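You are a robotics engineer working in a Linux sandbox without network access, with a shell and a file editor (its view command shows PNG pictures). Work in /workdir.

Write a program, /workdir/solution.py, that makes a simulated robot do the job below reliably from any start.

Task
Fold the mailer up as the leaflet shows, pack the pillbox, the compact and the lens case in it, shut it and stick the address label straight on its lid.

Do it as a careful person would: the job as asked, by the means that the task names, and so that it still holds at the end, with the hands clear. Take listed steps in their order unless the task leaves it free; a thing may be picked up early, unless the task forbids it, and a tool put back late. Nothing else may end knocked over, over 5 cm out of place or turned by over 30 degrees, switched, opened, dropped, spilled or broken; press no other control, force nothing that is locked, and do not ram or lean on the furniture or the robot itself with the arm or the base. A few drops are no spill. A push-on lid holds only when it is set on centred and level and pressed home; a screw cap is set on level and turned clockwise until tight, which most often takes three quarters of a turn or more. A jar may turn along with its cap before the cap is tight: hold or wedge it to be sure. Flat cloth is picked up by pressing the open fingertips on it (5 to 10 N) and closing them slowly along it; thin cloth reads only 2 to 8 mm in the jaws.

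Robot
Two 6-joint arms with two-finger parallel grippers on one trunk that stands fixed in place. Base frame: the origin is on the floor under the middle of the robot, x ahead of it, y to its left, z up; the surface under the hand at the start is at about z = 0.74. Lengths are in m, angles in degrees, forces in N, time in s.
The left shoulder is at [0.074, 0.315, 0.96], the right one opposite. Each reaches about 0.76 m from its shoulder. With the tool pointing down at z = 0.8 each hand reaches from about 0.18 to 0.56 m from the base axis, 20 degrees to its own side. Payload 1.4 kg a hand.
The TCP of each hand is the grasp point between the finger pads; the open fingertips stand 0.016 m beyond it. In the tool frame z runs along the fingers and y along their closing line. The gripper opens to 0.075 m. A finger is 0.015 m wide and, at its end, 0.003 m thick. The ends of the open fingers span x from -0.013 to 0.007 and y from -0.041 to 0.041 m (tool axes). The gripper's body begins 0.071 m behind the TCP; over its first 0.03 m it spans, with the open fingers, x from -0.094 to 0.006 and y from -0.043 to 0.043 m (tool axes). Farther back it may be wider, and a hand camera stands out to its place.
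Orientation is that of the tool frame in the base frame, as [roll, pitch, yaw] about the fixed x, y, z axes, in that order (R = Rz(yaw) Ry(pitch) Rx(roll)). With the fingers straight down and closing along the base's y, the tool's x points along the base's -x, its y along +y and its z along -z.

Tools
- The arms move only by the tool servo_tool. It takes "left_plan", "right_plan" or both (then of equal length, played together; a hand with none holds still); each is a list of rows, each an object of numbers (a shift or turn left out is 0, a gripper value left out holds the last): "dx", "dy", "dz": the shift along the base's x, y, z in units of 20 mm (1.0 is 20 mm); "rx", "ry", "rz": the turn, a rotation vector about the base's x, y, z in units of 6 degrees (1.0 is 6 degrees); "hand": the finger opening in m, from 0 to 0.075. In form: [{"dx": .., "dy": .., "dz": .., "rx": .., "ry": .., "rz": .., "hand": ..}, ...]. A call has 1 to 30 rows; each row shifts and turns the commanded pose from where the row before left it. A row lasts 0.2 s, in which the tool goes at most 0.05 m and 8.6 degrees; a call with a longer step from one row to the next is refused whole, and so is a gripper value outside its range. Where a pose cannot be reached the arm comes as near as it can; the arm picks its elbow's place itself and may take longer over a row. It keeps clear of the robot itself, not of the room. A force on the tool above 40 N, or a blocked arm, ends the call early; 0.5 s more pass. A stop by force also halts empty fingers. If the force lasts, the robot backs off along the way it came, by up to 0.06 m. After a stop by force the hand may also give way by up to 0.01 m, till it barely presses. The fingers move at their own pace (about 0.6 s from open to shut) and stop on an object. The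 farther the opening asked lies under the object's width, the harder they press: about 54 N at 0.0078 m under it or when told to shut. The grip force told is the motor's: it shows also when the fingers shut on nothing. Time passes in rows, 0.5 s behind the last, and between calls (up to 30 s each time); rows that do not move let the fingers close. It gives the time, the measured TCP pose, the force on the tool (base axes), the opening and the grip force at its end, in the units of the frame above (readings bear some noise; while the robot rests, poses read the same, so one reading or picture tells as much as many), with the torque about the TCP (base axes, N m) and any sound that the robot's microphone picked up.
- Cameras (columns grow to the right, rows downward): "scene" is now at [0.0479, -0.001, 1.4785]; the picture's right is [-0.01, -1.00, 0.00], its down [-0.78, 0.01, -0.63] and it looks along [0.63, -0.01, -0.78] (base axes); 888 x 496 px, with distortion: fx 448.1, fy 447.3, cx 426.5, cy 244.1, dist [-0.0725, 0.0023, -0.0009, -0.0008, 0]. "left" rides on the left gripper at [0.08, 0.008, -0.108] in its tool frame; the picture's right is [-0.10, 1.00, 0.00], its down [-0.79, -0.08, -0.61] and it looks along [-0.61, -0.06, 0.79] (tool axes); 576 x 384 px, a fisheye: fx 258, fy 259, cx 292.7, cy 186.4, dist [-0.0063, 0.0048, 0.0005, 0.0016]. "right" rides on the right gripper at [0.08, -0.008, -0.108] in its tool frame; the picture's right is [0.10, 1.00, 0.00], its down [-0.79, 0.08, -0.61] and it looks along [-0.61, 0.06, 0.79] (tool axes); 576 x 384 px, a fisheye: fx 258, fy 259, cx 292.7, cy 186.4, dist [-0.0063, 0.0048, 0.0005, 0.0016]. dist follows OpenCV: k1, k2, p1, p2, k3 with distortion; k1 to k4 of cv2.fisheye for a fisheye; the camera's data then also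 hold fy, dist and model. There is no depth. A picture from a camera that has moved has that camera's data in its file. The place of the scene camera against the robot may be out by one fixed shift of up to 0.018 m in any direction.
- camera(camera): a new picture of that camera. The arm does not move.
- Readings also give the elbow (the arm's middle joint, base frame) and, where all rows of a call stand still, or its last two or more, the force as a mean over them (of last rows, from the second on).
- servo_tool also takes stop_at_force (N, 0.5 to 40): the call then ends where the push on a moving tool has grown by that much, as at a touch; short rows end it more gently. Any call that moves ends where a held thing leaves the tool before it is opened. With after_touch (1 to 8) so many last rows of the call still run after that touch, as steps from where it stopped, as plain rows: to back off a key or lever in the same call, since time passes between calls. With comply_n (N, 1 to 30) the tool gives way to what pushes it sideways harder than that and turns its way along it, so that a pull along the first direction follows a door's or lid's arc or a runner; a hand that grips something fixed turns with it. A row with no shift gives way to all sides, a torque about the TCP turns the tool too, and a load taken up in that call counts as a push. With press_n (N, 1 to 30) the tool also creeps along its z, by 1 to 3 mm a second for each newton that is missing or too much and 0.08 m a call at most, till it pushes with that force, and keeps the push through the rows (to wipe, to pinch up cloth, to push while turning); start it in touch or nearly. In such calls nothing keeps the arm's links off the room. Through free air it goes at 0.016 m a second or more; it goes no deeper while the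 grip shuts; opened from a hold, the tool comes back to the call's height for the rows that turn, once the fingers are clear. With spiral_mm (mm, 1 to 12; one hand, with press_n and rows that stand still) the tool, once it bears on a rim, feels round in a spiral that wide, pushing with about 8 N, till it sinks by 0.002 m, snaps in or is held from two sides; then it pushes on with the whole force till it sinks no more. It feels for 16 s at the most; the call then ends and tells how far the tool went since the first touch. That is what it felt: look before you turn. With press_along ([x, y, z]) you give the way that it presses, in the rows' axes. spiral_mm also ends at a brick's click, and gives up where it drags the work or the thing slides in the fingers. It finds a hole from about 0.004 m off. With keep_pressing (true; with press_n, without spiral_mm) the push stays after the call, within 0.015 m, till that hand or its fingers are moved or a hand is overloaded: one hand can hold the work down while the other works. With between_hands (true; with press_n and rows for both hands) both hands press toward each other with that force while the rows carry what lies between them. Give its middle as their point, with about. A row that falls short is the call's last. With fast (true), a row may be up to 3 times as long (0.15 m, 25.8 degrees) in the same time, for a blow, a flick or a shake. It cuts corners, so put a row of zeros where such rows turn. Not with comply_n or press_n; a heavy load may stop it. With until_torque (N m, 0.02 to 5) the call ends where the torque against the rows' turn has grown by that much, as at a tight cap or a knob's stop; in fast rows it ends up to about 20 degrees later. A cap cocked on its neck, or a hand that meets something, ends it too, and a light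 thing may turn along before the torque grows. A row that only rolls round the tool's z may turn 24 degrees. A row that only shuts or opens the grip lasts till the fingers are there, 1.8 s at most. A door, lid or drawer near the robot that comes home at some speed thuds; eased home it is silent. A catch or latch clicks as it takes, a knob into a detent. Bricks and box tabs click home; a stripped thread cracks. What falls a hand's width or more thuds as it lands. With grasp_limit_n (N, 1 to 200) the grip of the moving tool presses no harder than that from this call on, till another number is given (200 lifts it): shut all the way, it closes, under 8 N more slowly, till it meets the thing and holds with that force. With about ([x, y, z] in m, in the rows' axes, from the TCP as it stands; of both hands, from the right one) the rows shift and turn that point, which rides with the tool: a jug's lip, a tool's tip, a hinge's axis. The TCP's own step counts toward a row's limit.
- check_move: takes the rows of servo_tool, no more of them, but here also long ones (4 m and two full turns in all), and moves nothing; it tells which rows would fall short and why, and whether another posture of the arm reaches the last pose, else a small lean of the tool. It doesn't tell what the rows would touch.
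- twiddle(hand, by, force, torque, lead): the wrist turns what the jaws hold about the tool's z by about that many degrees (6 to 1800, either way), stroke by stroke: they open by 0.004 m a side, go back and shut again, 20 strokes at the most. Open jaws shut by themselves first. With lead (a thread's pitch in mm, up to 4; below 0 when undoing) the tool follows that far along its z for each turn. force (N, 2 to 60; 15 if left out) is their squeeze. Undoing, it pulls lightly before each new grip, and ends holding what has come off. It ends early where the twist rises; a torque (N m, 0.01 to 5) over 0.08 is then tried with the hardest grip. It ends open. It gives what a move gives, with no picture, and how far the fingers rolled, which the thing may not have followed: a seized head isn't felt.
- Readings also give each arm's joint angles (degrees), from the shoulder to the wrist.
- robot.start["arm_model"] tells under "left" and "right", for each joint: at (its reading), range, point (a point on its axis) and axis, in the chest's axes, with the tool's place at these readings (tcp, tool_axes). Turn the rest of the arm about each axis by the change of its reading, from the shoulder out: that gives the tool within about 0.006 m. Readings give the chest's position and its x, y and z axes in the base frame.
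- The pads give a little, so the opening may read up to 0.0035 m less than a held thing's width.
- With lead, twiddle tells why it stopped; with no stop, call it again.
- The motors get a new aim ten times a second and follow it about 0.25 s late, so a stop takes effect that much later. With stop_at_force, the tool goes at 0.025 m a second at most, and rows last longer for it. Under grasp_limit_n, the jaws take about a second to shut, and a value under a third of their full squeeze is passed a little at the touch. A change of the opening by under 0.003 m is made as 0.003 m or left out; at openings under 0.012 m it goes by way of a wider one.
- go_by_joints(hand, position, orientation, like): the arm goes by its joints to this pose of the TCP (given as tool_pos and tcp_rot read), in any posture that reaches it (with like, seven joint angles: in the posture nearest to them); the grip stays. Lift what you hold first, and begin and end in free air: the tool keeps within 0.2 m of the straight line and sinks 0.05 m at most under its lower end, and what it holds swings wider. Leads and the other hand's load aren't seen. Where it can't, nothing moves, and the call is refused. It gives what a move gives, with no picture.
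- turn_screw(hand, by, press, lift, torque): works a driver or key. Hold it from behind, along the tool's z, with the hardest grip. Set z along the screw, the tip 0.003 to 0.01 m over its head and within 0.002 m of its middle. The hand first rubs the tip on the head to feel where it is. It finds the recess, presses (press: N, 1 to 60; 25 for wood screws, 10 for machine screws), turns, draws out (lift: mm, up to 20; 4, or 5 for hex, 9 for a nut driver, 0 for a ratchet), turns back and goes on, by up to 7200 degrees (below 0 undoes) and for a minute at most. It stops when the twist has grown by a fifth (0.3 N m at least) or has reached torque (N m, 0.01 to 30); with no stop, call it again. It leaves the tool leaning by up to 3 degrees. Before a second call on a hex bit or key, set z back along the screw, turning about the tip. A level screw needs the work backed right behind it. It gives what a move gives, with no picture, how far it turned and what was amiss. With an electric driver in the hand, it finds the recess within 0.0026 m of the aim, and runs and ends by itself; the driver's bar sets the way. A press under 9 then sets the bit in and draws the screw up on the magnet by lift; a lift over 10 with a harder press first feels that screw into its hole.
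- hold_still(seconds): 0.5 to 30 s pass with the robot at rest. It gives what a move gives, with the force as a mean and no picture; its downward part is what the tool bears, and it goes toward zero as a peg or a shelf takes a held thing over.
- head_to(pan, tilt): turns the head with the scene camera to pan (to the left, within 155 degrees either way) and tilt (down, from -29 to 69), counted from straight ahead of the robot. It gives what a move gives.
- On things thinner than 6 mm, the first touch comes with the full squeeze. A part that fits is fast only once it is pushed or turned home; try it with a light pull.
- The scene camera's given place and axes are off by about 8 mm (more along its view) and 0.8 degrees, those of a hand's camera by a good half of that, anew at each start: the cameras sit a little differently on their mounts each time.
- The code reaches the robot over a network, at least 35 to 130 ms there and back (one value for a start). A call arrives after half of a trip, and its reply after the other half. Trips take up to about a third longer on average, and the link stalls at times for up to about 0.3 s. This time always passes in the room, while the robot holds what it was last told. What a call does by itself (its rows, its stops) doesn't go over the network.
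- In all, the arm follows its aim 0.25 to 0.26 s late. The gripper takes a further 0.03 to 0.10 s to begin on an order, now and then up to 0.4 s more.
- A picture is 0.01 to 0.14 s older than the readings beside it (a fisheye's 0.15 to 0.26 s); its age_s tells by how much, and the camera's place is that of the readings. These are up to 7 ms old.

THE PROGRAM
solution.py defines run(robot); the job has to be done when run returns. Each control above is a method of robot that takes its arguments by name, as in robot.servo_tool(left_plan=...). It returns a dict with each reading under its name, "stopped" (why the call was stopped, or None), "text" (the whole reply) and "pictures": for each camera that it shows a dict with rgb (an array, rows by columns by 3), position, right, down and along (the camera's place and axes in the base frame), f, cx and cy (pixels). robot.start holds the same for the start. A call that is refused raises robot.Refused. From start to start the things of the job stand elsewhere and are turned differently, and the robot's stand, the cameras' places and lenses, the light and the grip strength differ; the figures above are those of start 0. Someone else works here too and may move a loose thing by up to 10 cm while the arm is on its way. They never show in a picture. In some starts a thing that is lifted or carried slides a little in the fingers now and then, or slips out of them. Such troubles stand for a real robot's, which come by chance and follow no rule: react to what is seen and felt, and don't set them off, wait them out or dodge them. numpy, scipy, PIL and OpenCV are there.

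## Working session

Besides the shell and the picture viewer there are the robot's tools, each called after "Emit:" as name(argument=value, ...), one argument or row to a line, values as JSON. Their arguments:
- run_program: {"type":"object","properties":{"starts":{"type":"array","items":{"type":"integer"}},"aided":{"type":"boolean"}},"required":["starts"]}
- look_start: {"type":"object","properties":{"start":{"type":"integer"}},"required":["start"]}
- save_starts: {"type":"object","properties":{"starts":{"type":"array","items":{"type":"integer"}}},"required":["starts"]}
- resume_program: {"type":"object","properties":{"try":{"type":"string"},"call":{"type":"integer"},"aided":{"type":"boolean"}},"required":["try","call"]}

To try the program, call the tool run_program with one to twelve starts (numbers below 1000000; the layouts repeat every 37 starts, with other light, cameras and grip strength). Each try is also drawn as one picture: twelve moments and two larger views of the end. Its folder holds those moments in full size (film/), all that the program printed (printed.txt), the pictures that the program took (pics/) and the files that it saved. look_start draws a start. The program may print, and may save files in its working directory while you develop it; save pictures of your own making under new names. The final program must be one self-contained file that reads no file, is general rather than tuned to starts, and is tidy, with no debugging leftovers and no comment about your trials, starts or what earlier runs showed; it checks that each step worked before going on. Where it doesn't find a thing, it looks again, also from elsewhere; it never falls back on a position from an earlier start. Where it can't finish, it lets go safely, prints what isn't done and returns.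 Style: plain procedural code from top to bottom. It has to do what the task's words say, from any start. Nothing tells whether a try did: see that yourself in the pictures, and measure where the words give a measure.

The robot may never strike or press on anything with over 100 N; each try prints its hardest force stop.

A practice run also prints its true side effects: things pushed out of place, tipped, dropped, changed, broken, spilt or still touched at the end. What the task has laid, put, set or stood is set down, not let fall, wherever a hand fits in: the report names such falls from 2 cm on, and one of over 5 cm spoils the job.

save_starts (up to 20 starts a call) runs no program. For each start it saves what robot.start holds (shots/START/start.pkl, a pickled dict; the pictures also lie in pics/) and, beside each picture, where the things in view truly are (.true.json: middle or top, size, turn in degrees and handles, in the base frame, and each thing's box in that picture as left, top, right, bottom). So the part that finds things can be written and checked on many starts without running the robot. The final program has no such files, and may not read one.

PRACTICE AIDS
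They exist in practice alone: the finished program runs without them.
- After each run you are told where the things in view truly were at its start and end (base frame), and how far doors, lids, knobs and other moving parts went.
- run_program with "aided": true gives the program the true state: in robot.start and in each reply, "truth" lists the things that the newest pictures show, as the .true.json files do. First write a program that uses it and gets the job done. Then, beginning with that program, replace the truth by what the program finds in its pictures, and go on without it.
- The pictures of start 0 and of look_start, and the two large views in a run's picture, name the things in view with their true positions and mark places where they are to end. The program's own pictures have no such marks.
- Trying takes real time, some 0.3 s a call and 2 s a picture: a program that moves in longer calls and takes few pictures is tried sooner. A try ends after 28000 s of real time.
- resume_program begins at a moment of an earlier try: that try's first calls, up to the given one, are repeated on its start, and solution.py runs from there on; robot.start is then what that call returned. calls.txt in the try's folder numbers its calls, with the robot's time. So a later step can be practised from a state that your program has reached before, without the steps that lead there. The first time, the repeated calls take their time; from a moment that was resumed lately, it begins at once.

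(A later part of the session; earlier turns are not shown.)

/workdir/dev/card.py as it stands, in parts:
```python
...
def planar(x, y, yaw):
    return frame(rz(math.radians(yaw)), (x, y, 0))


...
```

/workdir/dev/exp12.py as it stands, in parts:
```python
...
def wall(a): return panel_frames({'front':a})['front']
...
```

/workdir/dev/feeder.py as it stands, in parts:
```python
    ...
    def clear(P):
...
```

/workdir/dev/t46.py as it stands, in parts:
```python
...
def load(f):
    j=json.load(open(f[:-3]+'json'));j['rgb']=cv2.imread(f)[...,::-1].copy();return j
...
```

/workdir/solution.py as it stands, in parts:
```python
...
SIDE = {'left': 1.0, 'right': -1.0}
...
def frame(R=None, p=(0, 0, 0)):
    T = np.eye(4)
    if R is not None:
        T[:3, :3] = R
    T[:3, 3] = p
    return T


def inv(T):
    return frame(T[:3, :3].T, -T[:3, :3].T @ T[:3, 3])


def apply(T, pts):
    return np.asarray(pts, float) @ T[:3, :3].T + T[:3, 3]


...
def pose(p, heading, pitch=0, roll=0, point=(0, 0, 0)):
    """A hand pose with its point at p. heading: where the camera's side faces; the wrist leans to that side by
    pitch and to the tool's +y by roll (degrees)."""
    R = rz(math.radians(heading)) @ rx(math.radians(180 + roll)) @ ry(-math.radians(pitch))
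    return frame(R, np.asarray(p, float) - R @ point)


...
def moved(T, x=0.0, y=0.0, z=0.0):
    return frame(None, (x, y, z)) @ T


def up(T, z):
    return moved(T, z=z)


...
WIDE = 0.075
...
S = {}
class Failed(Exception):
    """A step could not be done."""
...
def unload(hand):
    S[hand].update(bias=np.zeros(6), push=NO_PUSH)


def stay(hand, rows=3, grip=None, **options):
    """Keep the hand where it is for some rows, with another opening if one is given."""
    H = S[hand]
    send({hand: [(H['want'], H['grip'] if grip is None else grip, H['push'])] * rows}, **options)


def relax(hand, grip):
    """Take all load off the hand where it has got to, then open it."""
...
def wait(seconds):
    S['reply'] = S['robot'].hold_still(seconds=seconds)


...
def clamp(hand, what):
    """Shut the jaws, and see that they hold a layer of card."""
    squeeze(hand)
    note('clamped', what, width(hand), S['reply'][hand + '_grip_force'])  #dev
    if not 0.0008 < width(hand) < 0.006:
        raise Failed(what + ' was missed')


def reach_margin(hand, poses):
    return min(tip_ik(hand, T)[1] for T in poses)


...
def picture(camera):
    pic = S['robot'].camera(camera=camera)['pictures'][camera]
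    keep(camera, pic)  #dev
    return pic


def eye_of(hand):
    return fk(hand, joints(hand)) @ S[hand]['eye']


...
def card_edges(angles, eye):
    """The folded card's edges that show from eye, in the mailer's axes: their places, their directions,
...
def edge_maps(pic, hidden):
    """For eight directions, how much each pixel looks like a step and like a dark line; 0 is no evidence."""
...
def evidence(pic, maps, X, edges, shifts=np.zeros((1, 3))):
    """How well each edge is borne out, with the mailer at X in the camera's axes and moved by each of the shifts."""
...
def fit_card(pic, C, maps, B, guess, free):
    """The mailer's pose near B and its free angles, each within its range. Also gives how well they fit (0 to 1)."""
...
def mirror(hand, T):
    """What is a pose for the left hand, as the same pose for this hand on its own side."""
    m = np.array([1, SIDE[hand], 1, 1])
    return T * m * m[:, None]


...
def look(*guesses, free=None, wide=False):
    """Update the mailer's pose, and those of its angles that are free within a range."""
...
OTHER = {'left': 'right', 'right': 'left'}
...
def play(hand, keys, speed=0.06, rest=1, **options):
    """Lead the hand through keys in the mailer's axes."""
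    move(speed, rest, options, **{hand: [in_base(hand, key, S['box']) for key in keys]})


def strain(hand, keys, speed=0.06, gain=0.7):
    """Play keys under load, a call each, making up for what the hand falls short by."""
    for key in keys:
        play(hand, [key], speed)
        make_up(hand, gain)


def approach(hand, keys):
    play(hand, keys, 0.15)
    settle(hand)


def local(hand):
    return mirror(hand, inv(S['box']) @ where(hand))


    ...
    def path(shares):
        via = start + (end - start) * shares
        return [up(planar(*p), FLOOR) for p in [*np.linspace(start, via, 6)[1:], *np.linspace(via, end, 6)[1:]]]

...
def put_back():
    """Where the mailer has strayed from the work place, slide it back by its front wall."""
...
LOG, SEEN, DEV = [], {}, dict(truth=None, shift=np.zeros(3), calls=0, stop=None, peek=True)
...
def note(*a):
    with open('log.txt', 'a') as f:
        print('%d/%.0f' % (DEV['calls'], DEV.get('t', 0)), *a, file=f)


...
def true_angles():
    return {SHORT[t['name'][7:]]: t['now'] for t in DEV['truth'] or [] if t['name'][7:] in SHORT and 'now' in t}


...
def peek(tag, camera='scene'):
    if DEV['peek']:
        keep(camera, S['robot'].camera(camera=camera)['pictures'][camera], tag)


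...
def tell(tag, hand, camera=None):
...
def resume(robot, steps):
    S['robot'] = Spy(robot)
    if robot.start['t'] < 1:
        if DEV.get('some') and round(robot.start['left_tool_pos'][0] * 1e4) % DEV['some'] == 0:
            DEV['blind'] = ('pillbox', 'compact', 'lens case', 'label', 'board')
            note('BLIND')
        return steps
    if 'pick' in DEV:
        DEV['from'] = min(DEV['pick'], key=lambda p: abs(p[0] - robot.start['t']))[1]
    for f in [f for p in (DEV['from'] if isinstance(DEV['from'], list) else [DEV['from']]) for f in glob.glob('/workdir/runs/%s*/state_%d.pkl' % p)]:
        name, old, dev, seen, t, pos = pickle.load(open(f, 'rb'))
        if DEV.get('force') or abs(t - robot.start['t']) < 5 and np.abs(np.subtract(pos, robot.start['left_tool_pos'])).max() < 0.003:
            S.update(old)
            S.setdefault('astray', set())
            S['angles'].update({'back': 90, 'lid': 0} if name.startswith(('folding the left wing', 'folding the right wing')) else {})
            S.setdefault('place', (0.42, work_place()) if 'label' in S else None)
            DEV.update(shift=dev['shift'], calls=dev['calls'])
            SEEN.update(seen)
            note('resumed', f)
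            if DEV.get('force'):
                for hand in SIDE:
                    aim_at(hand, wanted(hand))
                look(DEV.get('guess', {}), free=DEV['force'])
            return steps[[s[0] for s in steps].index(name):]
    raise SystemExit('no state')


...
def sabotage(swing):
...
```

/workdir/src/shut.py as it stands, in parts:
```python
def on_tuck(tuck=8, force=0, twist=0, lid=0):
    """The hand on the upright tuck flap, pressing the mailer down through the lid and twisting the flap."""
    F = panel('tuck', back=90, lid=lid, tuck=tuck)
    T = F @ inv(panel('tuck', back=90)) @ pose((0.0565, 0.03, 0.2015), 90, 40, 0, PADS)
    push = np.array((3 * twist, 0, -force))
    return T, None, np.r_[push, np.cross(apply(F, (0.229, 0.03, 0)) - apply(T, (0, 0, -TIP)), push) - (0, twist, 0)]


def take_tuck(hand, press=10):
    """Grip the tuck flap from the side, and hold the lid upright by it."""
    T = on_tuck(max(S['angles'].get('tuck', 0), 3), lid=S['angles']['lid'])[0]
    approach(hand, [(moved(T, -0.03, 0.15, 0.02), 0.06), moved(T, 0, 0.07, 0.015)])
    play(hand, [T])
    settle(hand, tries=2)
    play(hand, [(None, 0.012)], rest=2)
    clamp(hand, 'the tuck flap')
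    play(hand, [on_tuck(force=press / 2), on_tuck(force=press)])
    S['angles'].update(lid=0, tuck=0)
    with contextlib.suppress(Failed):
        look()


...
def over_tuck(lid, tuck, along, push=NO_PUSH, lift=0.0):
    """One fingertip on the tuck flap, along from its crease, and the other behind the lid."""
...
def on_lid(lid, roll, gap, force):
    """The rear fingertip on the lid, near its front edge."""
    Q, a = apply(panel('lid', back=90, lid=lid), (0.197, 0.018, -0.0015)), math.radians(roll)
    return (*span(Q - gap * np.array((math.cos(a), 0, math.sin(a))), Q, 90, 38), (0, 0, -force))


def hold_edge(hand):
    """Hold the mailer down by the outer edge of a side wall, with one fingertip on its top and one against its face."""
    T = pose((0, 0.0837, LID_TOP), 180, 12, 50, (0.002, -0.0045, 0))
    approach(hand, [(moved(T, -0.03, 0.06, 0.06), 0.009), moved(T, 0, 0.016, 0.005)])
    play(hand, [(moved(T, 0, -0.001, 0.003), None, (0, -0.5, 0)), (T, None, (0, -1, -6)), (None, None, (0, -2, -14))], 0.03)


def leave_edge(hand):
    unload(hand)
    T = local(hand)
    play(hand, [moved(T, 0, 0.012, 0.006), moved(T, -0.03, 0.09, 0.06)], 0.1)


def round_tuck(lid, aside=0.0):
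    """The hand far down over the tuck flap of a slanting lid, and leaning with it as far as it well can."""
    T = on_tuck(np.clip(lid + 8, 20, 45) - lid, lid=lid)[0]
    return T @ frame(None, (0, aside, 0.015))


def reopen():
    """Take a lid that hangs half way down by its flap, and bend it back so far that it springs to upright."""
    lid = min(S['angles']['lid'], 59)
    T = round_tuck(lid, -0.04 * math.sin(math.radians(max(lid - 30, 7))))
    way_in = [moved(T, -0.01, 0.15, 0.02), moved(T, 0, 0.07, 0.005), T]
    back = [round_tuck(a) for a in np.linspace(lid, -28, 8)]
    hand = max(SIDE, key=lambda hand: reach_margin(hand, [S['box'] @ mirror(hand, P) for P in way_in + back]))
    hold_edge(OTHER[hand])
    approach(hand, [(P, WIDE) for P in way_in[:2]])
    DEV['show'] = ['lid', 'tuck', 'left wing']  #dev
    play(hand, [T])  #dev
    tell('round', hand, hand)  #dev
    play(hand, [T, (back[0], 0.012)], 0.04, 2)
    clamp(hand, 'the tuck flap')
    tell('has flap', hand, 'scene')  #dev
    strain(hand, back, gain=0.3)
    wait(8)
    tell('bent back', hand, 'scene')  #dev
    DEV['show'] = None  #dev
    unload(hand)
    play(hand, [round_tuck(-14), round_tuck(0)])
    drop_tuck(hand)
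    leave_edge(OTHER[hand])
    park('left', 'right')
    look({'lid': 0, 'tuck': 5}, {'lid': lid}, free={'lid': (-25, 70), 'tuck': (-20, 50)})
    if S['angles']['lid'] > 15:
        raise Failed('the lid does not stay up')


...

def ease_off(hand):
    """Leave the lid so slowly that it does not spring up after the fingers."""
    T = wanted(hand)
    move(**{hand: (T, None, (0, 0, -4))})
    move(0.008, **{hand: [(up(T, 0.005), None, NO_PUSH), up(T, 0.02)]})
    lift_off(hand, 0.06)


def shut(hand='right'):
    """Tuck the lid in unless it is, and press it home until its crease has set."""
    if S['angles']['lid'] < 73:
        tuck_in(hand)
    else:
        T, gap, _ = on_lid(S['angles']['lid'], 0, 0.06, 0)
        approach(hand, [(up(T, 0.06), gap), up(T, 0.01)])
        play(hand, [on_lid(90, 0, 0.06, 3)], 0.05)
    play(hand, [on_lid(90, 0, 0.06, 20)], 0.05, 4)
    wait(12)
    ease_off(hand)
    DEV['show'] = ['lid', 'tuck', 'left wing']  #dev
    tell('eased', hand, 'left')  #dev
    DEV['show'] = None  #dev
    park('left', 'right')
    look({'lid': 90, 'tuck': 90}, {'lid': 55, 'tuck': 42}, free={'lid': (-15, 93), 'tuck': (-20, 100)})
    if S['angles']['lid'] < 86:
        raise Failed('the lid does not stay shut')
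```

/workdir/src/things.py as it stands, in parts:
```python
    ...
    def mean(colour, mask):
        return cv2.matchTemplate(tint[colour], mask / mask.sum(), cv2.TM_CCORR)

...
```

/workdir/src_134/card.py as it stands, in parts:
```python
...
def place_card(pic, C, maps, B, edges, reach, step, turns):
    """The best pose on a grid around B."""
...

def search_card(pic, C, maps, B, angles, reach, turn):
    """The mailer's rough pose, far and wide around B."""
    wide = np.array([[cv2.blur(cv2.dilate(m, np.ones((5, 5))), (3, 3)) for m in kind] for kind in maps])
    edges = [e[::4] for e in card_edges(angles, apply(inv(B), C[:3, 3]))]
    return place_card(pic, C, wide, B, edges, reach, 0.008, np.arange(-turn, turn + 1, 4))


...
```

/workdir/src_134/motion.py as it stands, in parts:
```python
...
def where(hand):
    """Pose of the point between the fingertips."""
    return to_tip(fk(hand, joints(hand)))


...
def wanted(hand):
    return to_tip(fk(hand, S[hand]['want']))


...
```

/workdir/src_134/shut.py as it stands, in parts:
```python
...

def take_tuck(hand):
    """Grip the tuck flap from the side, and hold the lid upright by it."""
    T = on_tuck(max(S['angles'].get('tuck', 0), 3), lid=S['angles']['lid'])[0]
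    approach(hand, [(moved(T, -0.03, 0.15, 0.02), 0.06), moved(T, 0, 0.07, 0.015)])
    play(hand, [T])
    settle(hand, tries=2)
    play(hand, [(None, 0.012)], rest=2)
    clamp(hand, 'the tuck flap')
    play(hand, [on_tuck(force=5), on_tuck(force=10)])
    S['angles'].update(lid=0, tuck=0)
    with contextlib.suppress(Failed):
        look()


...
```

```bash
cd /workdir && cat > dev/side.py <<'E'
import sys,pickle,glob,time,cv2,numpy as np
sys.path.insert(0,'/workdir')
import solution as s
from multiprocessing import Pool
def side(pic,C,B,angles):
    maps=s.edge_maps(pic,np.zeros(pic['rgb'].shape[:2],np.uint8))
    eye=s.apply(s.inv(B),C[:3,3])
    wide=np.array([[cv2.blur(cv2.dilate(m,np.ones((5,5))),(3,3)) for m in kind] for kind in maps])
    gs=[{**angles,'lid':l,'tuck':t} for l in range(-9,91,3) for t in range(-15,100,15)]
    gs.sort(key=lambda g:-s.evidence(pic,wide,s.inv(C)@B,s.card_edges(g,eye)).sum())
    return max((s.fit_card(pic,C,maps,B,g,{k:(g[k]-d,g[k]+d) for k,d in (('lid',4.5),('tuck',15))}) for g in gs[:2]),key=lambda f:f[2])
def do(f):
    out=[]
    try: L=pickle.load(open(f,'rb'))
    except Exception: return out
    for i,e in enumerate(L):
        if e['tag']=='eased' and e['cam']=='left' and i+2<len(L):
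            s.S.clear(); s.S.update(e['S']); s.S['reply']=e['r']; s.DEV['truth']=e['truth']
            pic=dict(e['pic'],rgb=cv2.imdecode(e['pic']['rgb'],1))
            C=s.eye_of('left'); N=L[i+2]['S']
            t=time.time()
            B,a,q=side(pic,C,N['box'],N['angles'])
            A=s.true_angles()
            out.append('%s eye %s scene %.0f %.0f side %.0f %.0f q %.2f true %s %s  %.1fs'%(f.split('/')[-2],s.apply(s.inv(B),C[:3,3])*1000,N['angles']['lid'],N['angles']['tuck'],a['lid'],a['tuck'],q,A.get('lid'),A.get('tuck'),time.time()-t))
    return out
fs=[f.replace('log.txt','log.pkl') for f in sorted(glob.glob('/workdir/runs/*/log.txt')) if ' eased ' in open(f).read() and '>> ' in open(f).read() and 'twist' in open(f).read()]
for o in Pool(4).imap(do,fs[-22:]): print('\n'.join(o))
E
timeout 200 python3 dev/side.py
```

```text
105_start162 eye [-122.3  260.6  183.6] scene 88 91 side 90 86 q 0.58 true 89.6 90.0  2.4s
105_start163 eye [-124.8  259.4  181.5] scene 87 92 side 86 93 q 0.61 true 84.0 95.1  2.7s
105_start164 eye [-117.8  262.3  177.2] scene 88 91 side 91 86 q 0.56 true 91.4 88.1  2.6s
105_start165 eye [-123.   262.9  181.8] scene 88 91 side 90 88 q 0.57 true 89.6 90.1  2.8s
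105_start166 eye [-117.7  248.5  181.8] scene 88 91 side 91 86 q 0.60 true 91.2 88.4  2.5s
105_start167 eye [-127.9  261.6  182.6] scene 87 92 side 90 86 q 0.53 true 87.9 91.7  2.7s
105_start168 eye [-132.3  262.2  181.9] scene 89 90 side 91 86 q 0.55 true 91.2 88.4  2.5s
105_start169 eye [-121.   250.7  179.5] scene 89 90 side 91 88 q 0.62 true 91.2 88.4  2.6s
105_start170 eye [-125.7  257.3  183.5] scene 88 95 side 90 86 q 0.59 true 88.4 91.2  2.5s
135_start0 eye [-102.7  254.5  186.3] scene 35 94 side 36 90 q 0.41 true 34.4 91.4  2.4s
135_start1 eye [-142.2  254.8  176.7] scene 88 91 side 90 89 q 0.44 true 91.5 88.1  2.6s
135_start1225 eye [-129.4  245.2  178.5] scene 90 90 side 90 88 q 0.46 true 90.5 89.2  2.5s
135_start1227 eye [-123.1  256.1  185.3] scene 88 85 side 90 87 q 0.48 true 87.9 91.7  2.3s
135_start2 eye [-97.8 254.4 186.3] scene 46 94 side 45 92 q 0.44 true 44.7 91.2  2.7s
135_start3 eye [-134.6  253.3  179.6] scene 88 91 side 90 88 q 0.51 true 91.5 88.1  2.5s
135_start5 eye [-132.4  252.3  176.9] scene 52 91 side 52 91 q 0.52 true 52.1 90.7  2.6s
135_start6 eye [-140.9  257.1  189.3] scene 89 91 side 90 89 q 0.66 true 90.4 89.2  2.5s
135_start8 eye [-115.7  255.5  182.6] scene 34 94 side 34 91 q 0.46 true 33.0 91.9  2.6s
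135_start9 eye [-110.7  260.5  148.3] scene 50 96 side 52 90 q 0.45 true 48.6 91.1  2.5s
136_start1225 eye [-203.4  246.1  179.1] scene 38 65 side 52 15 q 0.40 true 51.0 13.5  2.6s
136_start1225 eye [-132.6  249.3  175.6] scene 74 86 side 62 -1 q 0.46 true 55.8 8.9  1.6s
136_start1225 eye [-289.8  458.8  365.2] scene 74 84 side 64 -6 q 0.22 true 57.3 9.1  1.3s
136_start1225 eye [-326.9  436.   364.1] scene 66 58 side 62 -15 q 0.24 true 56.2 -4.6  1.3s
136_start1225 eye [-127.8  247.3  179.8] scene 76 78 side 62 2 q 0.45 true 58.1 9.2  1.3s
137_start1225 eye [-141.7  125.8  182.1] scene 54 95 side 45 7 q 0.50 true 43.9 1.2  1.9s
138_start1225 eye [-126.5  248.9  176.7] scene 82 82 side 62 0 q 0.41 true 54.4 15.6  1.7s
```

```bash
cd /workdir && cp src/shut.py /tmp/shut_138.py && python3 - <<'E'
s=open('src/shut.py').read()
s=s.replace("def take_tuck(hand, press=10):","def take_tuck(hand):").replace("play(hand, [on_tuck(force=press / 2), on_tuck(force=press)])","play(hand, [on_tuck(force=5), on_tuck(force=10)])")
a=s.index("def round_tuck("); b=s.index("def ease_off(")
s=s[:a]+'''def pinch_tuck(hand):
    """Push the tuck flap of the upright lid down past square."""
    strain(hand, [over_tuck(0, 95, 0.04, (0, 0, -2.7))], 0.05, 0.4)
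    tell('bend 95', hand, OTHER[hand])  #dev
    for force in (2.5, 3.5, 4.5, 6):
        strain(hand, [over_tuck(0, 112, 0.04, (0.15 * force, 0, -force))], 0.05, 0.4)
        tell('bend 112', hand, OTHER[hand])  #dev
        if local(hand)[2, 3] < 0.167:
            return
    raise Failed('the tuck flap would not bend')


def bend_tuck(hand):
    """The other hand twists the upright lid's tuck flap forward, then holds the mailer. This one takes the flap over."""
    other = OTHER[hand]
    put_back()
    take_tuck(other)
    bend = ((16, 0.15), (30, 0.17), (45, 0.14), (62, 0.12), (78, 0.12))
    strain(other, [on_tuck(tuck, 6, twist) for tuck, twist in bend], gain=0.5)
    peek('twisted')  #dev
    T, gap, _ = over_tuck(0, 78, 0.04, lift=0.012)
    approach(hand, [(moved(T, -0.03, 0.12, 0.02), gap), moved(T, 0, 0.02, 0.015), T])
    play(hand, [over_tuck(0, 80, 0.04, (0.35, 0, -2.2))], 0.03, 2)
    relax(other, 0.025)
    play(other, [local(other) @ frame(None, (0, 0, -0.06)), pose((-0.06, 0.16, 0.16), 160, 20, 35)], 0.12)
    tell('handed', hand, other)  #dev
    with contextlib.suppress(Failed):
        look({'lid': 3, 'tuck': 74}, free={'lid': (-3, 10), 'tuck': (50, 85)})
    hold_edge(other)
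    tell('edge', other)  #dev
    pinch_tuck(hand)


def look_from_side(hand='left'):
    """From above, a tuck flap that sticks out hides how far down the lid is. A hand's camera sees both angles."""
    play(hand, [(pose((-0.04, 0.2, 0.2), 180, 12, 40), 0.009), pose((-0.03, 0.175, 0.12), 180, 12, 50)], 0.15, 3)
    pic, C, B = picture(hand), eye_of(hand), S['box']
    maps = edge_maps(pic, 0)
    wide, eye = widened(maps), apply(inv(B), C[:3, 3])
    guesses = [{**S['angles'], 'lid': lid, 'tuck': tuck} for lid in range(-9, 91, 3) for tuck in range(-15, 100, 15)]
    guesses.sort(key=lambda guess: -evidence(pic, wide, inv(C) @ B, card_edges(guess, eye)).sum())
    fits = [fit_card(pic, C, maps, B, guess, {k: (guess[k] - d, guess[k] + d) for k, d in (('lid', 3), ('tuck', 12))})
            for guess in guesses[:5]]
    _, angles, fit = max(fits, key=lambda fit: fit[2])
    note('side', [(f[1]['lid'], f[1]['tuck'], round(f[2], 2)) for f in fits], true_angles().get('lid'), true_angles().get('tuck'))  #dev
    if fit > 0.22:
        S['angles'] = angles


def round_tuck(lid, aside=0.0):
    """The hand far down over the tuck flap of a slanting lid, and leaning with it as far as it well can."""
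    T = on_tuck(np.clip(lid + 8, 20, 45) - lid, lid=lid)[0]
    return T @ frame(None, (0, aside, 0.015))


def refold():
    """Take a lid that hangs half way down by its straight flap. Bend the lid back and the flap forward, so far
    and so long that both stay. Gives the hand that did it; the other one still holds the mailer."""
    def twisted(lid, tuck):
        return on_tuck(tuck, lid=lid)[0] @ frame(None, (0, 0, 0.015))

    lid = min(S['angles']['lid'], 59)
    T = round_tuck(lid, -0.04 * math.sin(math.radians(max(lid - 30, 7))))
    way_in = [moved(T, -0.01, 0.15, 0.02), moved(T, 0, 0.07, 0.005), T]
    back = [round_tuck(a) for a in np.linspace(lid, -28, 8)] + [twisted(-30, tuck) for tuck in (70, 90, 105, 115)]
    hand = max(SIDE, key=lambda hand: reach_margin(hand, [S['box'] @ mirror(hand, P) for P in way_in + back]))
    hold_edge(OTHER[hand])
    approach(hand, [(P, WIDE) for P in way_in[:2]])
    play(hand, [T, (back[0], 0.012)], 0.04, 2)
    clamp(hand, 'the tuck flap')
    for P in back[:-1]:  #dev
        strain(hand, [P], gain=0.3)  #dev
        tell('back', hand, 'scene')  #dev
    back = back[-1:]  #dev
    strain(hand, back, gain=0.3)
    wait(15)
    tell('bent back', hand, 'scene')  #dev
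    unload(hand)
    play(hand, [twisted(-14, 95), twisted(0, 76)])
    tell('let up', hand, 'scene')  #dev
    relax(hand, 0.03)
    T = local(hand)
    play(hand, [moved(T, 0, 0.07, 0), moved(T, 0, 0.12, 0.02)], 0.1)
    tell('let go', hand, 'scene')  #dev
    S['angles'].update(lid=3, tuck=75)
    return hand


def catch_tuck(hand):
    """Put the fingers over a lid whose tuck flap stays bent by itself, and bend it further."""
    lid, tuck = min(S['angles']['lid'], 60), S['angles']['tuck']
    T, gap, _ = over_tuck(lid, tuck, 0.04, lift=0.015)
    approach(hand, [(moved(T, -0.02, 0.12, 0.05), gap), moved(T, 0, 0.02, 0.02), T])
    tell('over', hand, 'scene')  #dev
    play(hand, [over_tuck(lid, 92, 0.04, (0.3, 0, -1.5))], 0.04)
    tell('on', hand, 'scene')  #dev
    if lid < 15:
        pinch_tuck(hand)
    else:
        play(hand, [over_tuck(lid, 112, 0.036, (1, 0, -2))], 0.04)
    tell('caught', hand, 'scene')  #dev


def tuck_in(hand):
    """Keep the tuck flap bent while the lid swings down, until the flap is behind the front wall."""
    swing = ((2, 120, 0.036, (-0.5, 0, -4)), (14, 120, 0.034, (-1.8, 0, -6)), (27, 120, 0.034, (-0.8, 0, -7)),
             (40, 121, 0.035, (0.7, 0, -6)), (52, 122, 0.035, (1.6, 0, -4.5)), (62, 122, 0.033, (1.4, 0, -3.7)),
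             (69, 120, 0.03, (0.7, 0, -3.2)))
    swing, sab = sabotage(swing)  #dev
    for row in [row for row in swing if row[0] > S['angles']['lid'] - 9]:
        strain(hand, [over_tuck(*row)], 0.05, 0.4)
        tell('swing %d %d' % row[:2], hand, OTHER[hand])  #dev
        if sab == 3: continue  #dev
        if S['reply'][hand + '_grip_force'] > 11:
            raise Failed('the tuck flap has slipped from under the finger')
    for row in ((72, 20, 0.036, 4), (75, 6, 0.042, 5), (81, 0, 0.055, 7), (88, 0, 0.06, 10)):
        strain(hand, [on_lid(*row)], 0.05, 0.3)
        tell('in %d' % row[0], hand, OTHER[hand])  #dev
    leave_edge(OTHER[hand])


'''+s[b:]
a=s.index("    if S['angles']['lid'] < 73:"); b=s.index("    else:\n        T, gap, _ = on_lid(S['angles']")
s=s[:a]+'''    DEV['show'] = ['lid', 'tuck', 'left wing']  #dev
    if S['angles']['lid'] > 15 or S['angles']['tuck'] > 30:
        look_from_side()
    if S['angles']['lid'] < 73 or S['angles']['tuck'] < 60:
        if S['angles']['tuck'] >= 60:
            hold_edge(OTHER[hand])
            catch_tuck(hand)
        elif S['angles']['lid'] > 15:
            hand = refold()
            catch_tuck(hand)
        else:
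            bend_tuck(hand)
        tuck_in(hand)
'''+s[b:]
open('src/shut.py','w').write(s)
c=open('src/card.py').read()
if 'def widened' not in c:
    c=c.replace('''def search_card(pic, C, maps, B, angles, reach, turn):
    """The mailer's rough pose, far and wide around B."""
    wide = np.array([[cv2.blur(cv2.dilate(m, np.ones((5, 5))), (3, 3)) for m in kind] for kind in maps])
''','''def widened(maps):
    return np.array([[cv2.blur(cv2.dilate(m, np.ones((5, 5))), (3, 3)) for m in kind] for kind in maps])


def search_card(pic, C, maps, B, angles, reach, turn):
    """The mailer's rough pose, far and wide around B."""
''').replace("return place_card(pic, C, wide, B, edges, reach","return place_card(pic, C, widened(maps), B, edges, reach")
    open('src/card.py','w').write(c)
E
python3 dev/build.py "DEV['pick']=[(1234.6,('135_start1225',661)),(1228,('135_start2',658))]" "DEV['force']={'lid': (-15, 93), 'tuck': (-20, 100)}" "DEV['guess']={'lid':55,'tuck':42}" "DEV['tries']=1"
python3 - <<'E'
import sys,math,numpy as np
sys.path.insert(0,'/workdir')
import solution as s
tw=lambda lid,tuck:s.on_tuck(tuck,lid=lid)[0]@s.frame(None,(0,0,0.015))
lid=56
T=s.round_tuck(lid,-0.04*math.sin(math.radians(26)))
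way=[s.moved(T,-0.01,0.15,0.02),s.moved(T,0,0.07,0.005),T]
back=[s.round_tuck(a) for a in np.linspace(lid,-28,8)]
t=[tw(-30,k) for k in (70,90,105,115)]
T=tw(0,76); out=[tw(-14,95),T,s.moved(T,0,.07,0),s.moved(T,0,.12,.02)]
sw=[s.over_tuck(*r)[0] for r in ((0,78,.04),(2,120,.036),(40,121,.035),(69,120,.03))]
edge=[s.pose((0,0.0837,s.LID_TOP),180,12,50,(0.002,-0.0045,0))]
view=[s.pose((-0.04,0.2,0.2),180,12,40),s.pose((-0.03,0.175,0.12),180,12,50)]
for x,y,a in ((.42,-.07,0),(.42,.07,0),(.42,0,0),(.461,-.05,10),(.5,0,-10),(.51,.07,5),(.39,.03,-13)):
    B=s.up(s.planar(x,y,a),s.FLOOR)
    print(x,y,a,*['%s %s'%(h,[round(math.degrees(s.reach_margin(h,[B@s.mirror(h,P) for P in g]))) for g in (way,back,t,out,sw,edge,view)]) for h in s.SIDE])
E
```

```text
2489 lines
0.42 -0.07 0 left [16, 42, 14, 20, 26, 49, 43] right [11, 20, 1, 7, 28, 39, 27]
0.42 0.07 0 left [11, 20, 1, 7, 28, 39, 27] right [16, 42, 14, 20, 26, 49, 43]
0.42 0 0 left [11, 29, 7, 12, 32, 44, 39] right [11, 29, 7, 12, 32, 44, 39]
0.461 -0.05 10 left [17, 44, 17, 22, 25, 54, 46] right [9, 32, 11, 17, 5, 38, 13]
0.5 0 -10 left [22, -16, 21, 25, -66, 39, 15] right [19, 37, 17, 22, 11, 49, 43]
0.51 0.07 5 left [25, 34, 14, 19, 3, 41, 30] right [37, -43, 27, 30, -94, 44, 32]
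0.39 0.03 -13 left [7, 20, 2, 9, 22, 38, 19] right [7, 36, 6, 9, 41, 35, 25]
```

```bash
cd /workdir && python3 - <<'E'
s=open('src/shut.py').read()
s=s.replace("""    hand = max(SIDE, key=lambda hand: reach_margin(hand, [S['box'] @ mirror(hand, P) for P in way_in + back]))
""","""    poses = way_in + back + [over_tuck(2, 120, 0.036)[0]]
    hand = max(SIDE, key=lambda hand: reach_margin(hand, [S['box'] @ mirror(hand, P) for P in poses]))
""")
open('src/shut.py','w').write(s)
E
python3 dev/build.py "DEV['pick']=[(1234.6,('135_start1225',661)),(1228,('135_start2',658))]" "DEV['force']={'lid': (-15, 93), 'tuck': (-20, 100)}" "DEV['guess']={'lid':55,'tuck':42}" "DEV['tries']=1"
```

```text
2490 lines
```

Emit:
resume_program(
  try="134_start1225",
  call=668,
  aided=true,
)

```text
start 1225: the program ran to its end; ended at 1394 s after 111 calls; force stops 0; side effects: lp box left dust is still touched; picture: runs/139_start1225/film.png
truly, at the start (base frame, m): mailer middle [0.459, -0.221, 0.741], turned -63.0 degrees; pillbox middle [0.509, 0.158, 0.759], turned 139.0 degrees; mailer inside top [0.463, -0.219, 0.743], turned -63.0 degrees; compact middle [0.561, 0.219, 0.758], turned 139.0 degrees; lens case middle [0.614, 0.279, 0.758], turned 139.0 degrees; address label middle [0.47, -0.498, 0.815], turned -108.0 degrees; mailer left front ear middle [0.332, -0.163, 0.741], turned to -0.0 degrees (shut 90.0, open 0.0); mailer left outer wall middle [0.404, -0.114, 0.741], turned to -0.0 degrees (shut 90.0, open 0.0); mailer left wall top middle [0.388, -0.083, 0.741], turned to 0.0 degrees (shut 90.0, open 0.0); mailer left inner wall middle [0.372, -0.053, 0.741], turned to 0.0 degrees (shut 90.0, open 0.0); mailer front wall middle [0.382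, -0.261, 0.741], turned to 0.0 degrees (shut 90.0, open 0.0); mailer left back ear middle [0.485, -0.083, 0.741], turned to 0.0 degrees (shut 90.0, open 0.0); mailer back wall middle [0.538, -0.18, 0.741], turned to -0.0 degrees (shut 90.0, open 0.0); mailer right front ear middle [0.433, -0.358, 0.741], turned to -0.0 degrees (shut 90.0, open 0.0); mailer right outer wall middle [0.515, -0.327, 0.741], turned to -0.0 degrees (shut 90.0, open 0.0); mailer left lid wing middle [0.568, -0.051, 0.741], turned to 0.0 degrees (shut 90.0, open 0.0)
truly, at the end (base frame, m): mailer middle [0.282, 0.398, 0.739], turned 5.0 degrees; pillbox middle [0.247, 0.432, 0.739], turned -178.0 degrees; mailer inside top [0.281, 0.402, 0.74], turned 5.0 degrees; compact middle [0.23, 0.385, 0.733], turned -121.0 degrees; lens case middle [0.288, 0.374, 0.751], turned -172.0 degrees; address label middle [0.47, -0.498, 0.815], turned -108.0 degrees; mailer tuck flap middle [0.225, 0.433, 0.905], turned to 87.5 degrees (shut 90.0, open 0.0); mailer right lid wing middle [0.314, 0.441, 0.875], turned to 93.9 degrees (shut 90.0, open 0.0); mailer lid middle [0.241, 0.458, 0.85], turned to -3.3 degrees (shut 90.0, open 0.0); mailer right wall top middle [0.343, 0.405, 0.825], turned to 86.4 degrees (shut 90.0, open 0.0); mailer left lid wing middle [0.17, 0.428, 0.829], turned to 93.3 degrees (shut 90.0, open 0.0); mailer right inner wall middle [0.349, 0.404, 0.795], turned to 93.0 degrees (shut 90.0, open 0.0); mailer right outer wall middle [0.356, 0.405, 0.796], turned to 89.6 degrees (shut 90.0, open 0.0); mailer right front ear middle [0.356, 0.374, 0.794], turned to 89.8 degrees (shut 90.0, open 0.0); mailer front wall middle [0.277, 0.342, 0.77], turned to 90.5 degrees (shut 90.0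, open 0.0); mailer back wall middle [0.268, 0.454, 0.768], turned to 89.8 degrees (shut 90.0, open 0.0)
truly, parts that move: mailer left front ear turns from 90 (shut) to 0 (open) degrees: -0 at the start, -0 to -0 on the way, -0 at the end; mailer left outer wall turns from 90 (shut) to 0 (open) degrees: -0 at the start, -0 to 89.6 on the way, 89.6 at the end; mailer left wall top turns from 90 (shut) to 0 (open) degrees: 0 at the start, 0 to 95.8 on the way, 93.6 at the end; mailer left inner wall turns from 90 (shut) to 0 (open) degrees: 0 at the start, 0 to 92 on the way, 85.7 at the end; mailer front wall turns from 90 (shut) to 0 (open) degrees: 0 at the start, 0 to 90.7 on the way, 90.5 at the end; mailer left back ear turns from 90 (shut) to 0 (open) degrees: 0 at the start, 0 to 89.5 on the way, 89.5 at the end; mailer back wall turns from 90 (shut) to 0 (open) degrees: -0 at the start, -0 to 91.2 on the way, 89.8 at the end; mailer right front ear turns from 90 (shut) to 0 (open) degrees: -0 at the start, -0 to 89.8 on the way, 89.8 at the end
Stopped at shutting the lid: the mailer is not to be seen.
Not done: shutting the lid, sticking the label on.
```

```bash
cd /workdir && cut -c1-200 runs/139_start1225/log.txt | tail -n +3
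```

```text
664/1236 look 0 q 0.46 err [-0.1  2.9] -1 lid=64(56) tuck=74(-12)
665/1239 ===== shutting the lid 04:10:42
667/1243 side [(60.0, 17.2, np.float64(0.42)), (60.2, 16.6, np.float64(0.41)), (59.7, 18.0, np.float64(0.42)), (58.5, -14.7, np.float64(0.46)), (60.7, 12.0, np.float64(0.41))] 56.3 -12.2
680/1268 clamped the tuck flap 0.002 53.7
682/1270   pic 2 scene  | box 460 -44 9 tilt 0
682/1270 >> 2 back left at [-49.   20.2 131.9] off [ 1.1  1.3 -1.6] rot [-0. -0.  0.] Fz -0.2 g 0.002 54.2 [58.9, -13.9, 92.3]
684/1271 >> 3 back left at [-37.4  20.4 147.4] off [-1.7  1.5 -4.8] rot [-0.1  0.4  0.2] Fz -6.6 g 0.002 54.0 [49.3, -4.8, 92.3]
686/1272 >> 4 back left at [-19.   19.4 163.6] off [-2.1  0.5 -4.4] rot [0.2 0.6 0.1] Fz -6.7 g 0.002 54.3 [38.8, 2.8, 92.3]
688/1274 >> 5 back left at [  3.5  19.7 178.9] off [-3.8  0.9 -2.4] rot [-0.   0.9 -0.1] Fz -4.3 g 0.002 53.7 [27.3, 1.0, 92.3]
690/1275 >> 6 back left at [ 27.4  19.5 187.1] off [-5.4  0.7 -1.6] rot [ 0.2  1.  -0.2] Fz -5.4 g 0.002 54.2 [16.8, 2.5, 92.3]
692/1277 >> 7 back left at [ 48.1  19.6 190.3] off [-8.3  0.7  0.3] rot [ 0.2  1.7 -0.2] Fz -5.0 g 0.002 53.7 [6.8, 12.6, 92.3]
694/1278 >> 8 back left at [ 73.6  19.6 189.2] off [-6.   0.8  3. ] rot [ 0.1  0.4 -0.1] Fz -3.5 g 0.002 53.8 [-6.4, 27.4, 92.3]
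696/1279 >> 9 back left at [ 98.2  19.3 182.3] off [-3.3  0.5  5. ] rot [ 0.2  0.3 -0.1] Fz -2.0 g 0.002 54.1 [-19.5, 40.7, 92.3]
698/1281 >> 10 back left at [101.1  19.6 171.1] off [ 1.9  0.8 -1.1] rot [ 0.2 -0.1  0.1] Fz 1.6 g 0.002 53.6 [-26.2, 68.4, 92.3]
700/1283 >> 11 back left at [ 94.8  18.8 169.2] off [-0.1  0.   2. ] rot [ 0.1 -0.3  0.1] Fz 6.0 g 0.002 54.3 [-25.4, 87.7, 92.3]
702/1285 >> 12 back left at [ 93.2  19.4 164.3] off [0.1 0.6 1.6] rot [-0.3 -0.1  0. ] Fz 5.0 g 0.002 54.4 [-25.6, 102.9, 92.3]
705/1302   pic 13 scene  | box 462 -44 9 tilt 1
705/1302 >> 13 bent back left at [ 91.9  17.  163.1] off [-0.6 -1.8  3.6] rot [ 0.2 -0.8 -0.1] Fz 4.5 g 0.002 54.0 [-24.9, 113.0, 92.3]
707/1304 >> 14 let up left at [ 36.8  20.1 176. ] off [-1.4  1.2 -1. ] rot [-0.3 -0.5 -0.1] Fz -5.2 g 0.002 53.7 [2.6, 74.7, 92.3]
711/1309 >> 15 let go left at [ 35.  143.8 192.8] off [-1.6  3.8 -3.6] rot [0.4 0.  0.2] Fz -6.5 g 0.0302 0.1 [1.2, 67.1, 73.5]
717/1319 >> 16 over left at [ 41.6  16.1 195.9] off [-0.4  2.  -4. ] rot [0.7 0.7 0.2] Fz 3.6 g 0.0542 0.0 [1.2, 67.1, 73.5]
719/1320 >> 17 on left at [ 36.9  18.6 166.8] off [-2.3  4.5 -6.7] rot [1.  1.3 0.3] Fz 2.9 g 0.0571 0.1 [3.4, 94.1, 73.5]
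721/1322 >> 18 bend 95 left at [ 36.3  17.3 165.4] off [-8.3  3.3 -8.2] rot [ 0.8  1.8 -0.4] Fz -1.6 g 0.0571 0.1 [5.1, 96.1, 73.5]
723/1323 >> 19 bend 112 left at [ 36.5  19.  161.3] off [-7.5  4.9 -0.7] rot [ 1.   2.2 -0.3] Fz 4.7 g 0.0505 0.4 [3.1, 100.0, 73.5]
724/1323 >> 20 caught left at [ 36.5  19.  161.3] off [-7.5  4.9 -0.7] rot [ 1.   2.2 -0.3] Fz 4.7 g 0.0505 0.4 [3.1, 100.0, 73.5]
724/1323 sabotage 0
726/1324 >> 21 swing 2 120 left at [ 27.2  18.9 146.7] off [-10.9   4.8 -11. ] rot [1.3 2.9 0.1] Fz 4.2 g 0.0336 0.8 [13.2, 117.3, 73.6]
728/1325 >> 22 swing 14 120 left at [ 15.2  18.3 141.5] off [-5.7  4.2 -8.3] rot [ 1.2  1.4 -0.1] Fz 6.5 g 0.0339 1.4 [20.4, 115.9, 73.3]
730/1327 >> 23 swing 27 120 left at [ 12.7  17.9 137.6] off [8.  3.8 1.7] rot [ 0.3 -1.1  0.9] Fz 6.0 g 0.0336 0.9 [22.4, 119.6, 72.7]
732/1328 >> 24 swing 40 121 left at [ 13.6  15.7 130.8] off [21.   1.7 11.7] rot [-0.8 -3.8  2. ] Fz 6.9 g 0.0339 1.8 [22.3, 130.6, 72.4]
734/1330 >> 25 swing 52 122 left at [ 12.4  14.3 125.5] off [29.5  0.2 21.1] rot [-1.7 -5.8  2.6] Fz 4.4 g 0.0339 2.4 [23.1, 138.6, 72.1]
736/1332   pic 26 right  | box 456 -43 12 tilt 0
736/1332 >> 26 swing 62 122 left at [  9.7  14.4 124. ] off [34.1  0.4 31.5] rot [-2.9 -6.3  3.4] Fz 6.0 g 0.0345 5.5 [23.2, 147.7, 71.5]
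738/1333   pic 27 right  | box 453 -44 14 tilt 0
738/1333 >> 27 swing 69 120 left at [  8.6  13.8 126.5] off [38.6 -0.2 41.9] rot [-4.3 -7.4  4.4] Fz 13.2 g 0.0348 6.7 [23.1, 155.4, 70.9]
740/1335 >> 28 in 72 left at [  1.5   6.3 117.9] off [36.2 -7.7 32.8] rot [-5.1 -6.5  3.5] Fz 12.0 g 0.0348 6.4 [22.9, 145.4, 70.3]
742/1337 >> 29 in 75 left at [ -0.7   4.8 110.3] off [38.5 -9.3 24.9] rot [-3.7 -8.2  1.9] Fz 11.3 g 0.0426 7.4 [22.1, 135.9, 69.9]
744/1340   pic 30 right  | box 451 -44 14 tilt 0
744/1340 >> 30 in 81 left at [ -5.1   4.6 103.2] off [42.3 -9.5 23.5] rot [-2.8 -9.3  1.7] Fz 14.9 g 0.0565 15.4 [20.5, 119.3, 73.6]
746/1341 >> 31 in 88 left at [-10.6   7.3  98.3] off [40.3 -6.8 28. ] rot [-2.6 -8.1  2.2] Fz 25.6 g 0.0615 15.8 [22.4, 112.8, 73.2]
751/1363 SAID stopped in row 14 (left hand): the held thing left the tool; the commanded pose is now the measured one
755/1367   pic 32 left  | box 377 -44 10 tilt 0
755/1367 >> 32 eased left at [-54.3  17.8 135.9] off [ -3.3   3.8 -11.7] rot [ 1.4  0.9 -0. ] Fz -5.2 g 0.0589 1.0 [2.0, 102.5, 73.7]
757/1370   pic 33 scene  | tuck=94 lid=-15 box 267 395 -87 tilt 19
757/1370 look 33 q -0.13 -0.13 err [ 195.2 -448.3] 87 lid=54(-15) tuck=42(94)
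758/1370   pic 34 scene  | box 282 392 -86 tilt 16
758/1370 look 34 q -0.15 -0.12 err [ 177.5 -450.8] 85 lid=56(-15) tuck=31(93)
758/1370 TROUBLE the mailer is not to be seen
759/1370   pic 35 scene trouble |
767/1390 SAID heard: thud, thud
772/1394   pic 36 scene end | tuck=88 lid=-3 lw=93 box 282 398 -85 tilt 18
772/1394 END 04:15:46
```

```bash
cd /workdir && python3 - <<'E'
import glob,re,numpy as np,collections
D=collections.defaultdict(list)
for f in glob.glob('runs/*/log.txt'):
    n=int(f.split('/')[1].split('_')[0])
    if n<95 or n>=135: continue
    for l in open(f):
        m=re.search(r'>> \d+ (swing \d+|in \d+) .*off \[(.*?)\].* g ([\d.]+) ([\d.]+)',l)
        if m: D[m.group(1)].append((np.linalg.norm([float(x) for x in m.group(2).split()]),float(m.group(4))))
for k,v in D.items(): v=np.array(v); print(k,len(v),np.sort(v[:,0])[-4:].round(1),v[:,0].mean().round(1),np.sort(v[:,1])[-3:])
s=open('src/shut.py').read()
s=s.replace("""    relax(hand, 0.03)
    T = local(hand)
    play(hand, [moved(T, 0, 0.07, 0), moved(T, 0, 0.12, 0.02)], 0.1)
""","""    relax(hand, 0.016)
    T = local(hand) @ frame(None, (0, 0, -0.075))
    play(hand, [T, moved(T, 0, 0.08, 0.03)], 0.1)
""")
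s=s.replace("""        if S['reply'][hand + '_grip_force'] > 11:
            raise Failed('the tuck flap has slipped from under the finger')
""","""        if S['reply'][hand + '_grip_force'] > 11 or np.linalg.norm((where(hand) - wanted(hand))[:3, 3]) > 0.034:
            relax(hand, WIDE)
            raise Failed('the lid would not go down with its flap bent')
""")
open('src/shut.py','w').write(s)
E
python3 dev/build.py "DEV['pick']=[(1234.6,('135_start1225',661)),(1228,('135_start2',658))]" "DEV['force']={'lid': (-15, 93), 'tuck': (-20, 100)}" "DEV['guess']={'lid':55,'tuck':42}" "DEV['tries']=1"
```

```text
swing 2 55 [13.  14.1 15.  15.2] 7.5 [ 2.8  3.4 18.1]
swing 14 55 [8.6 8.6 8.6 9.9] 5.5 [ 3.5  3.7 19.2]
swing 27 55 [ 9.2 11.9 12.1 18.2] 6.0 [ 3.6  3.7 20.5]
swing 40 55 [13.  13.7 18.  30.3] 9.5 [ 3.1  3.2 24.1]
swing 52 55 [11.  11.3 16.4 38.6] 8.0 [ 3.1  3.2 27.7]
swing 62 55 [ 7.8  7.9  8.4 36.5] 5.8 [ 3.7  4.  28.8]
swing 69 55 [ 8.5  9.   9.7 34.1] 6.3 [ 3.9  4.  30.2]
in 72 55 [10.3 12.7 14.4 45.8] 6.6 [ 5.5  5.9 26.3]
in 75 55 [15.  15.2 15.9 35.3] 8.8 [4.3 4.8 4.8]
in 81 55 [17.  17.1 17.7 29.2] 10.1 [1.3 1.4 1.4]
in 88 55 [11.3 11.3 13.3 25.8] 7.8 [0.4 0.4 0.8]
2491 lines
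```

Emit:
resume_program(
  try="134_start1225",
  call=668,
  aided=true,
)

```text
start 1225: the program ran to its end; ended at 1483 s after 165 calls; force stops 0; side effects: none; picture: runs/140_start1225/film.png
truly, at the start (base frame, m): mailer middle [0.459, -0.221, 0.741], turned -63.0 degrees; pillbox middle [0.509, 0.158, 0.759], turned 139.0 degrees; mailer inside top [0.463, -0.219, 0.743], turned -63.0 degrees; compact middle [0.561, 0.219, 0.758], turned 139.0 degrees; lens case middle [0.614, 0.279, 0.758], turned 139.0 degrees; address label middle [0.47, -0.498, 0.815], turned -108.0 degrees; mailer left front ear middle [0.332, -0.163, 0.741], turned to -0.0 degrees (shut 90.0, open 0.0); mailer left outer wall middle [0.404, -0.114, 0.741], turned to -0.0 degrees (shut 90.0, open 0.0); mailer left wall top middle [0.388, -0.083, 0.741], turned to 0.0 degrees (shut 90.0, open 0.0); mailer left inner wall middle [0.372, -0.053, 0.741], turned to 0.0 degrees (shut 90.0, open 0.0); mailer front wall middle [0.382, -0.261, 0.741], turned to 0.0 degrees (shut 90.0, open 0.0); mailer left back ear middle [0.485, -0.083, 0.741], turned to 0.0 degrees (shut 90.0, open 0.0); mailer back wall middle [0.538, -0.18, 0.741], turned to -0.0 degrees (shut 90.0, open 0.0); mailer right front ear middle [0.433, -0.358, 0.741], turned to -0.0 degrees (shut 90.0, open 0.0); mailer right outer wall middle [0.515, -0.327, 0.741], turned to -0.0 degrees (shut 90.0, open 0.0); mailer left lid wing middle [0.568, -0.051, 0.741], turned to 0.0 degrees (shut 90.0, open 0.0)
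truly, at the end (base frame, m): mailer middle [0.463, -0.044, 0.741], turned -81.0 degrees; address label middle [0.464, -0.063, 0.804], turned -83.0 degrees; label feeder middle [0.506, -0.51, 0.777], turned -108.0 degrees; mailer right wall top middle [0.476, -0.128, 0.805], turned to 86.4 degrees (shut 90.0, open 0.0); mailer right outer wall middle [0.476, -0.131, 0.773], turned to 89.6 degrees (shut 90.0, open 0.0); mailer right inner wall middle [0.475, -0.124, 0.774], turned to 92.9 degrees (shut 90.0, open 0.0); mailer front wall middle [0.407, -0.052, 0.773], turned to 89.4 degrees (shut 90.0, open 0.0); mailer tuck flap middle [0.41, -0.052, 0.772], turned to 88.1 degrees (shut 90.0, open 0.0)
truly, parts that move: mailer left front ear turns from 90 (shut) to 0 (open) degrees: -0 at the start, -0 to 89.5 on the way, 89.5 at the end; mailer left outer wall turns from 90 (shut) to 0 (open) degrees: -0 at the start, -0 to 89.6 on the way, 89.6 at the end; mailer left wall top turns from 90 (shut) to 0 (open) degrees: 0 at the start, 0 to 87.4 on the way, 87.3 at the end; mailer left inner wall turns from 90 (shut) to 0 (open) degrees: 0 at the start, 0 to 92.1 on the way, 92.1 at the end; mailer front wall turns from 90 (shut) to 0 (open) degrees: 0 at the start, 0 to 90.7 on the way, 89.4 at the end; mailer left back ear turns from 90 (shut) to 0 (open) degrees: 0 at the start, 0 to 0 on the way, 0 at the end; mailer back wall turns from 90 (shut) to 0 (open) degrees: -0 at the start, -0 to 91.2 on the way, 90.9 at the end; mailer right front ear turns from 90 (shut) to 0 (open) degrees: -0 at the start, -0 to -0 on the way, -0 at the end
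The mailer is packed, shut and labelled.
```

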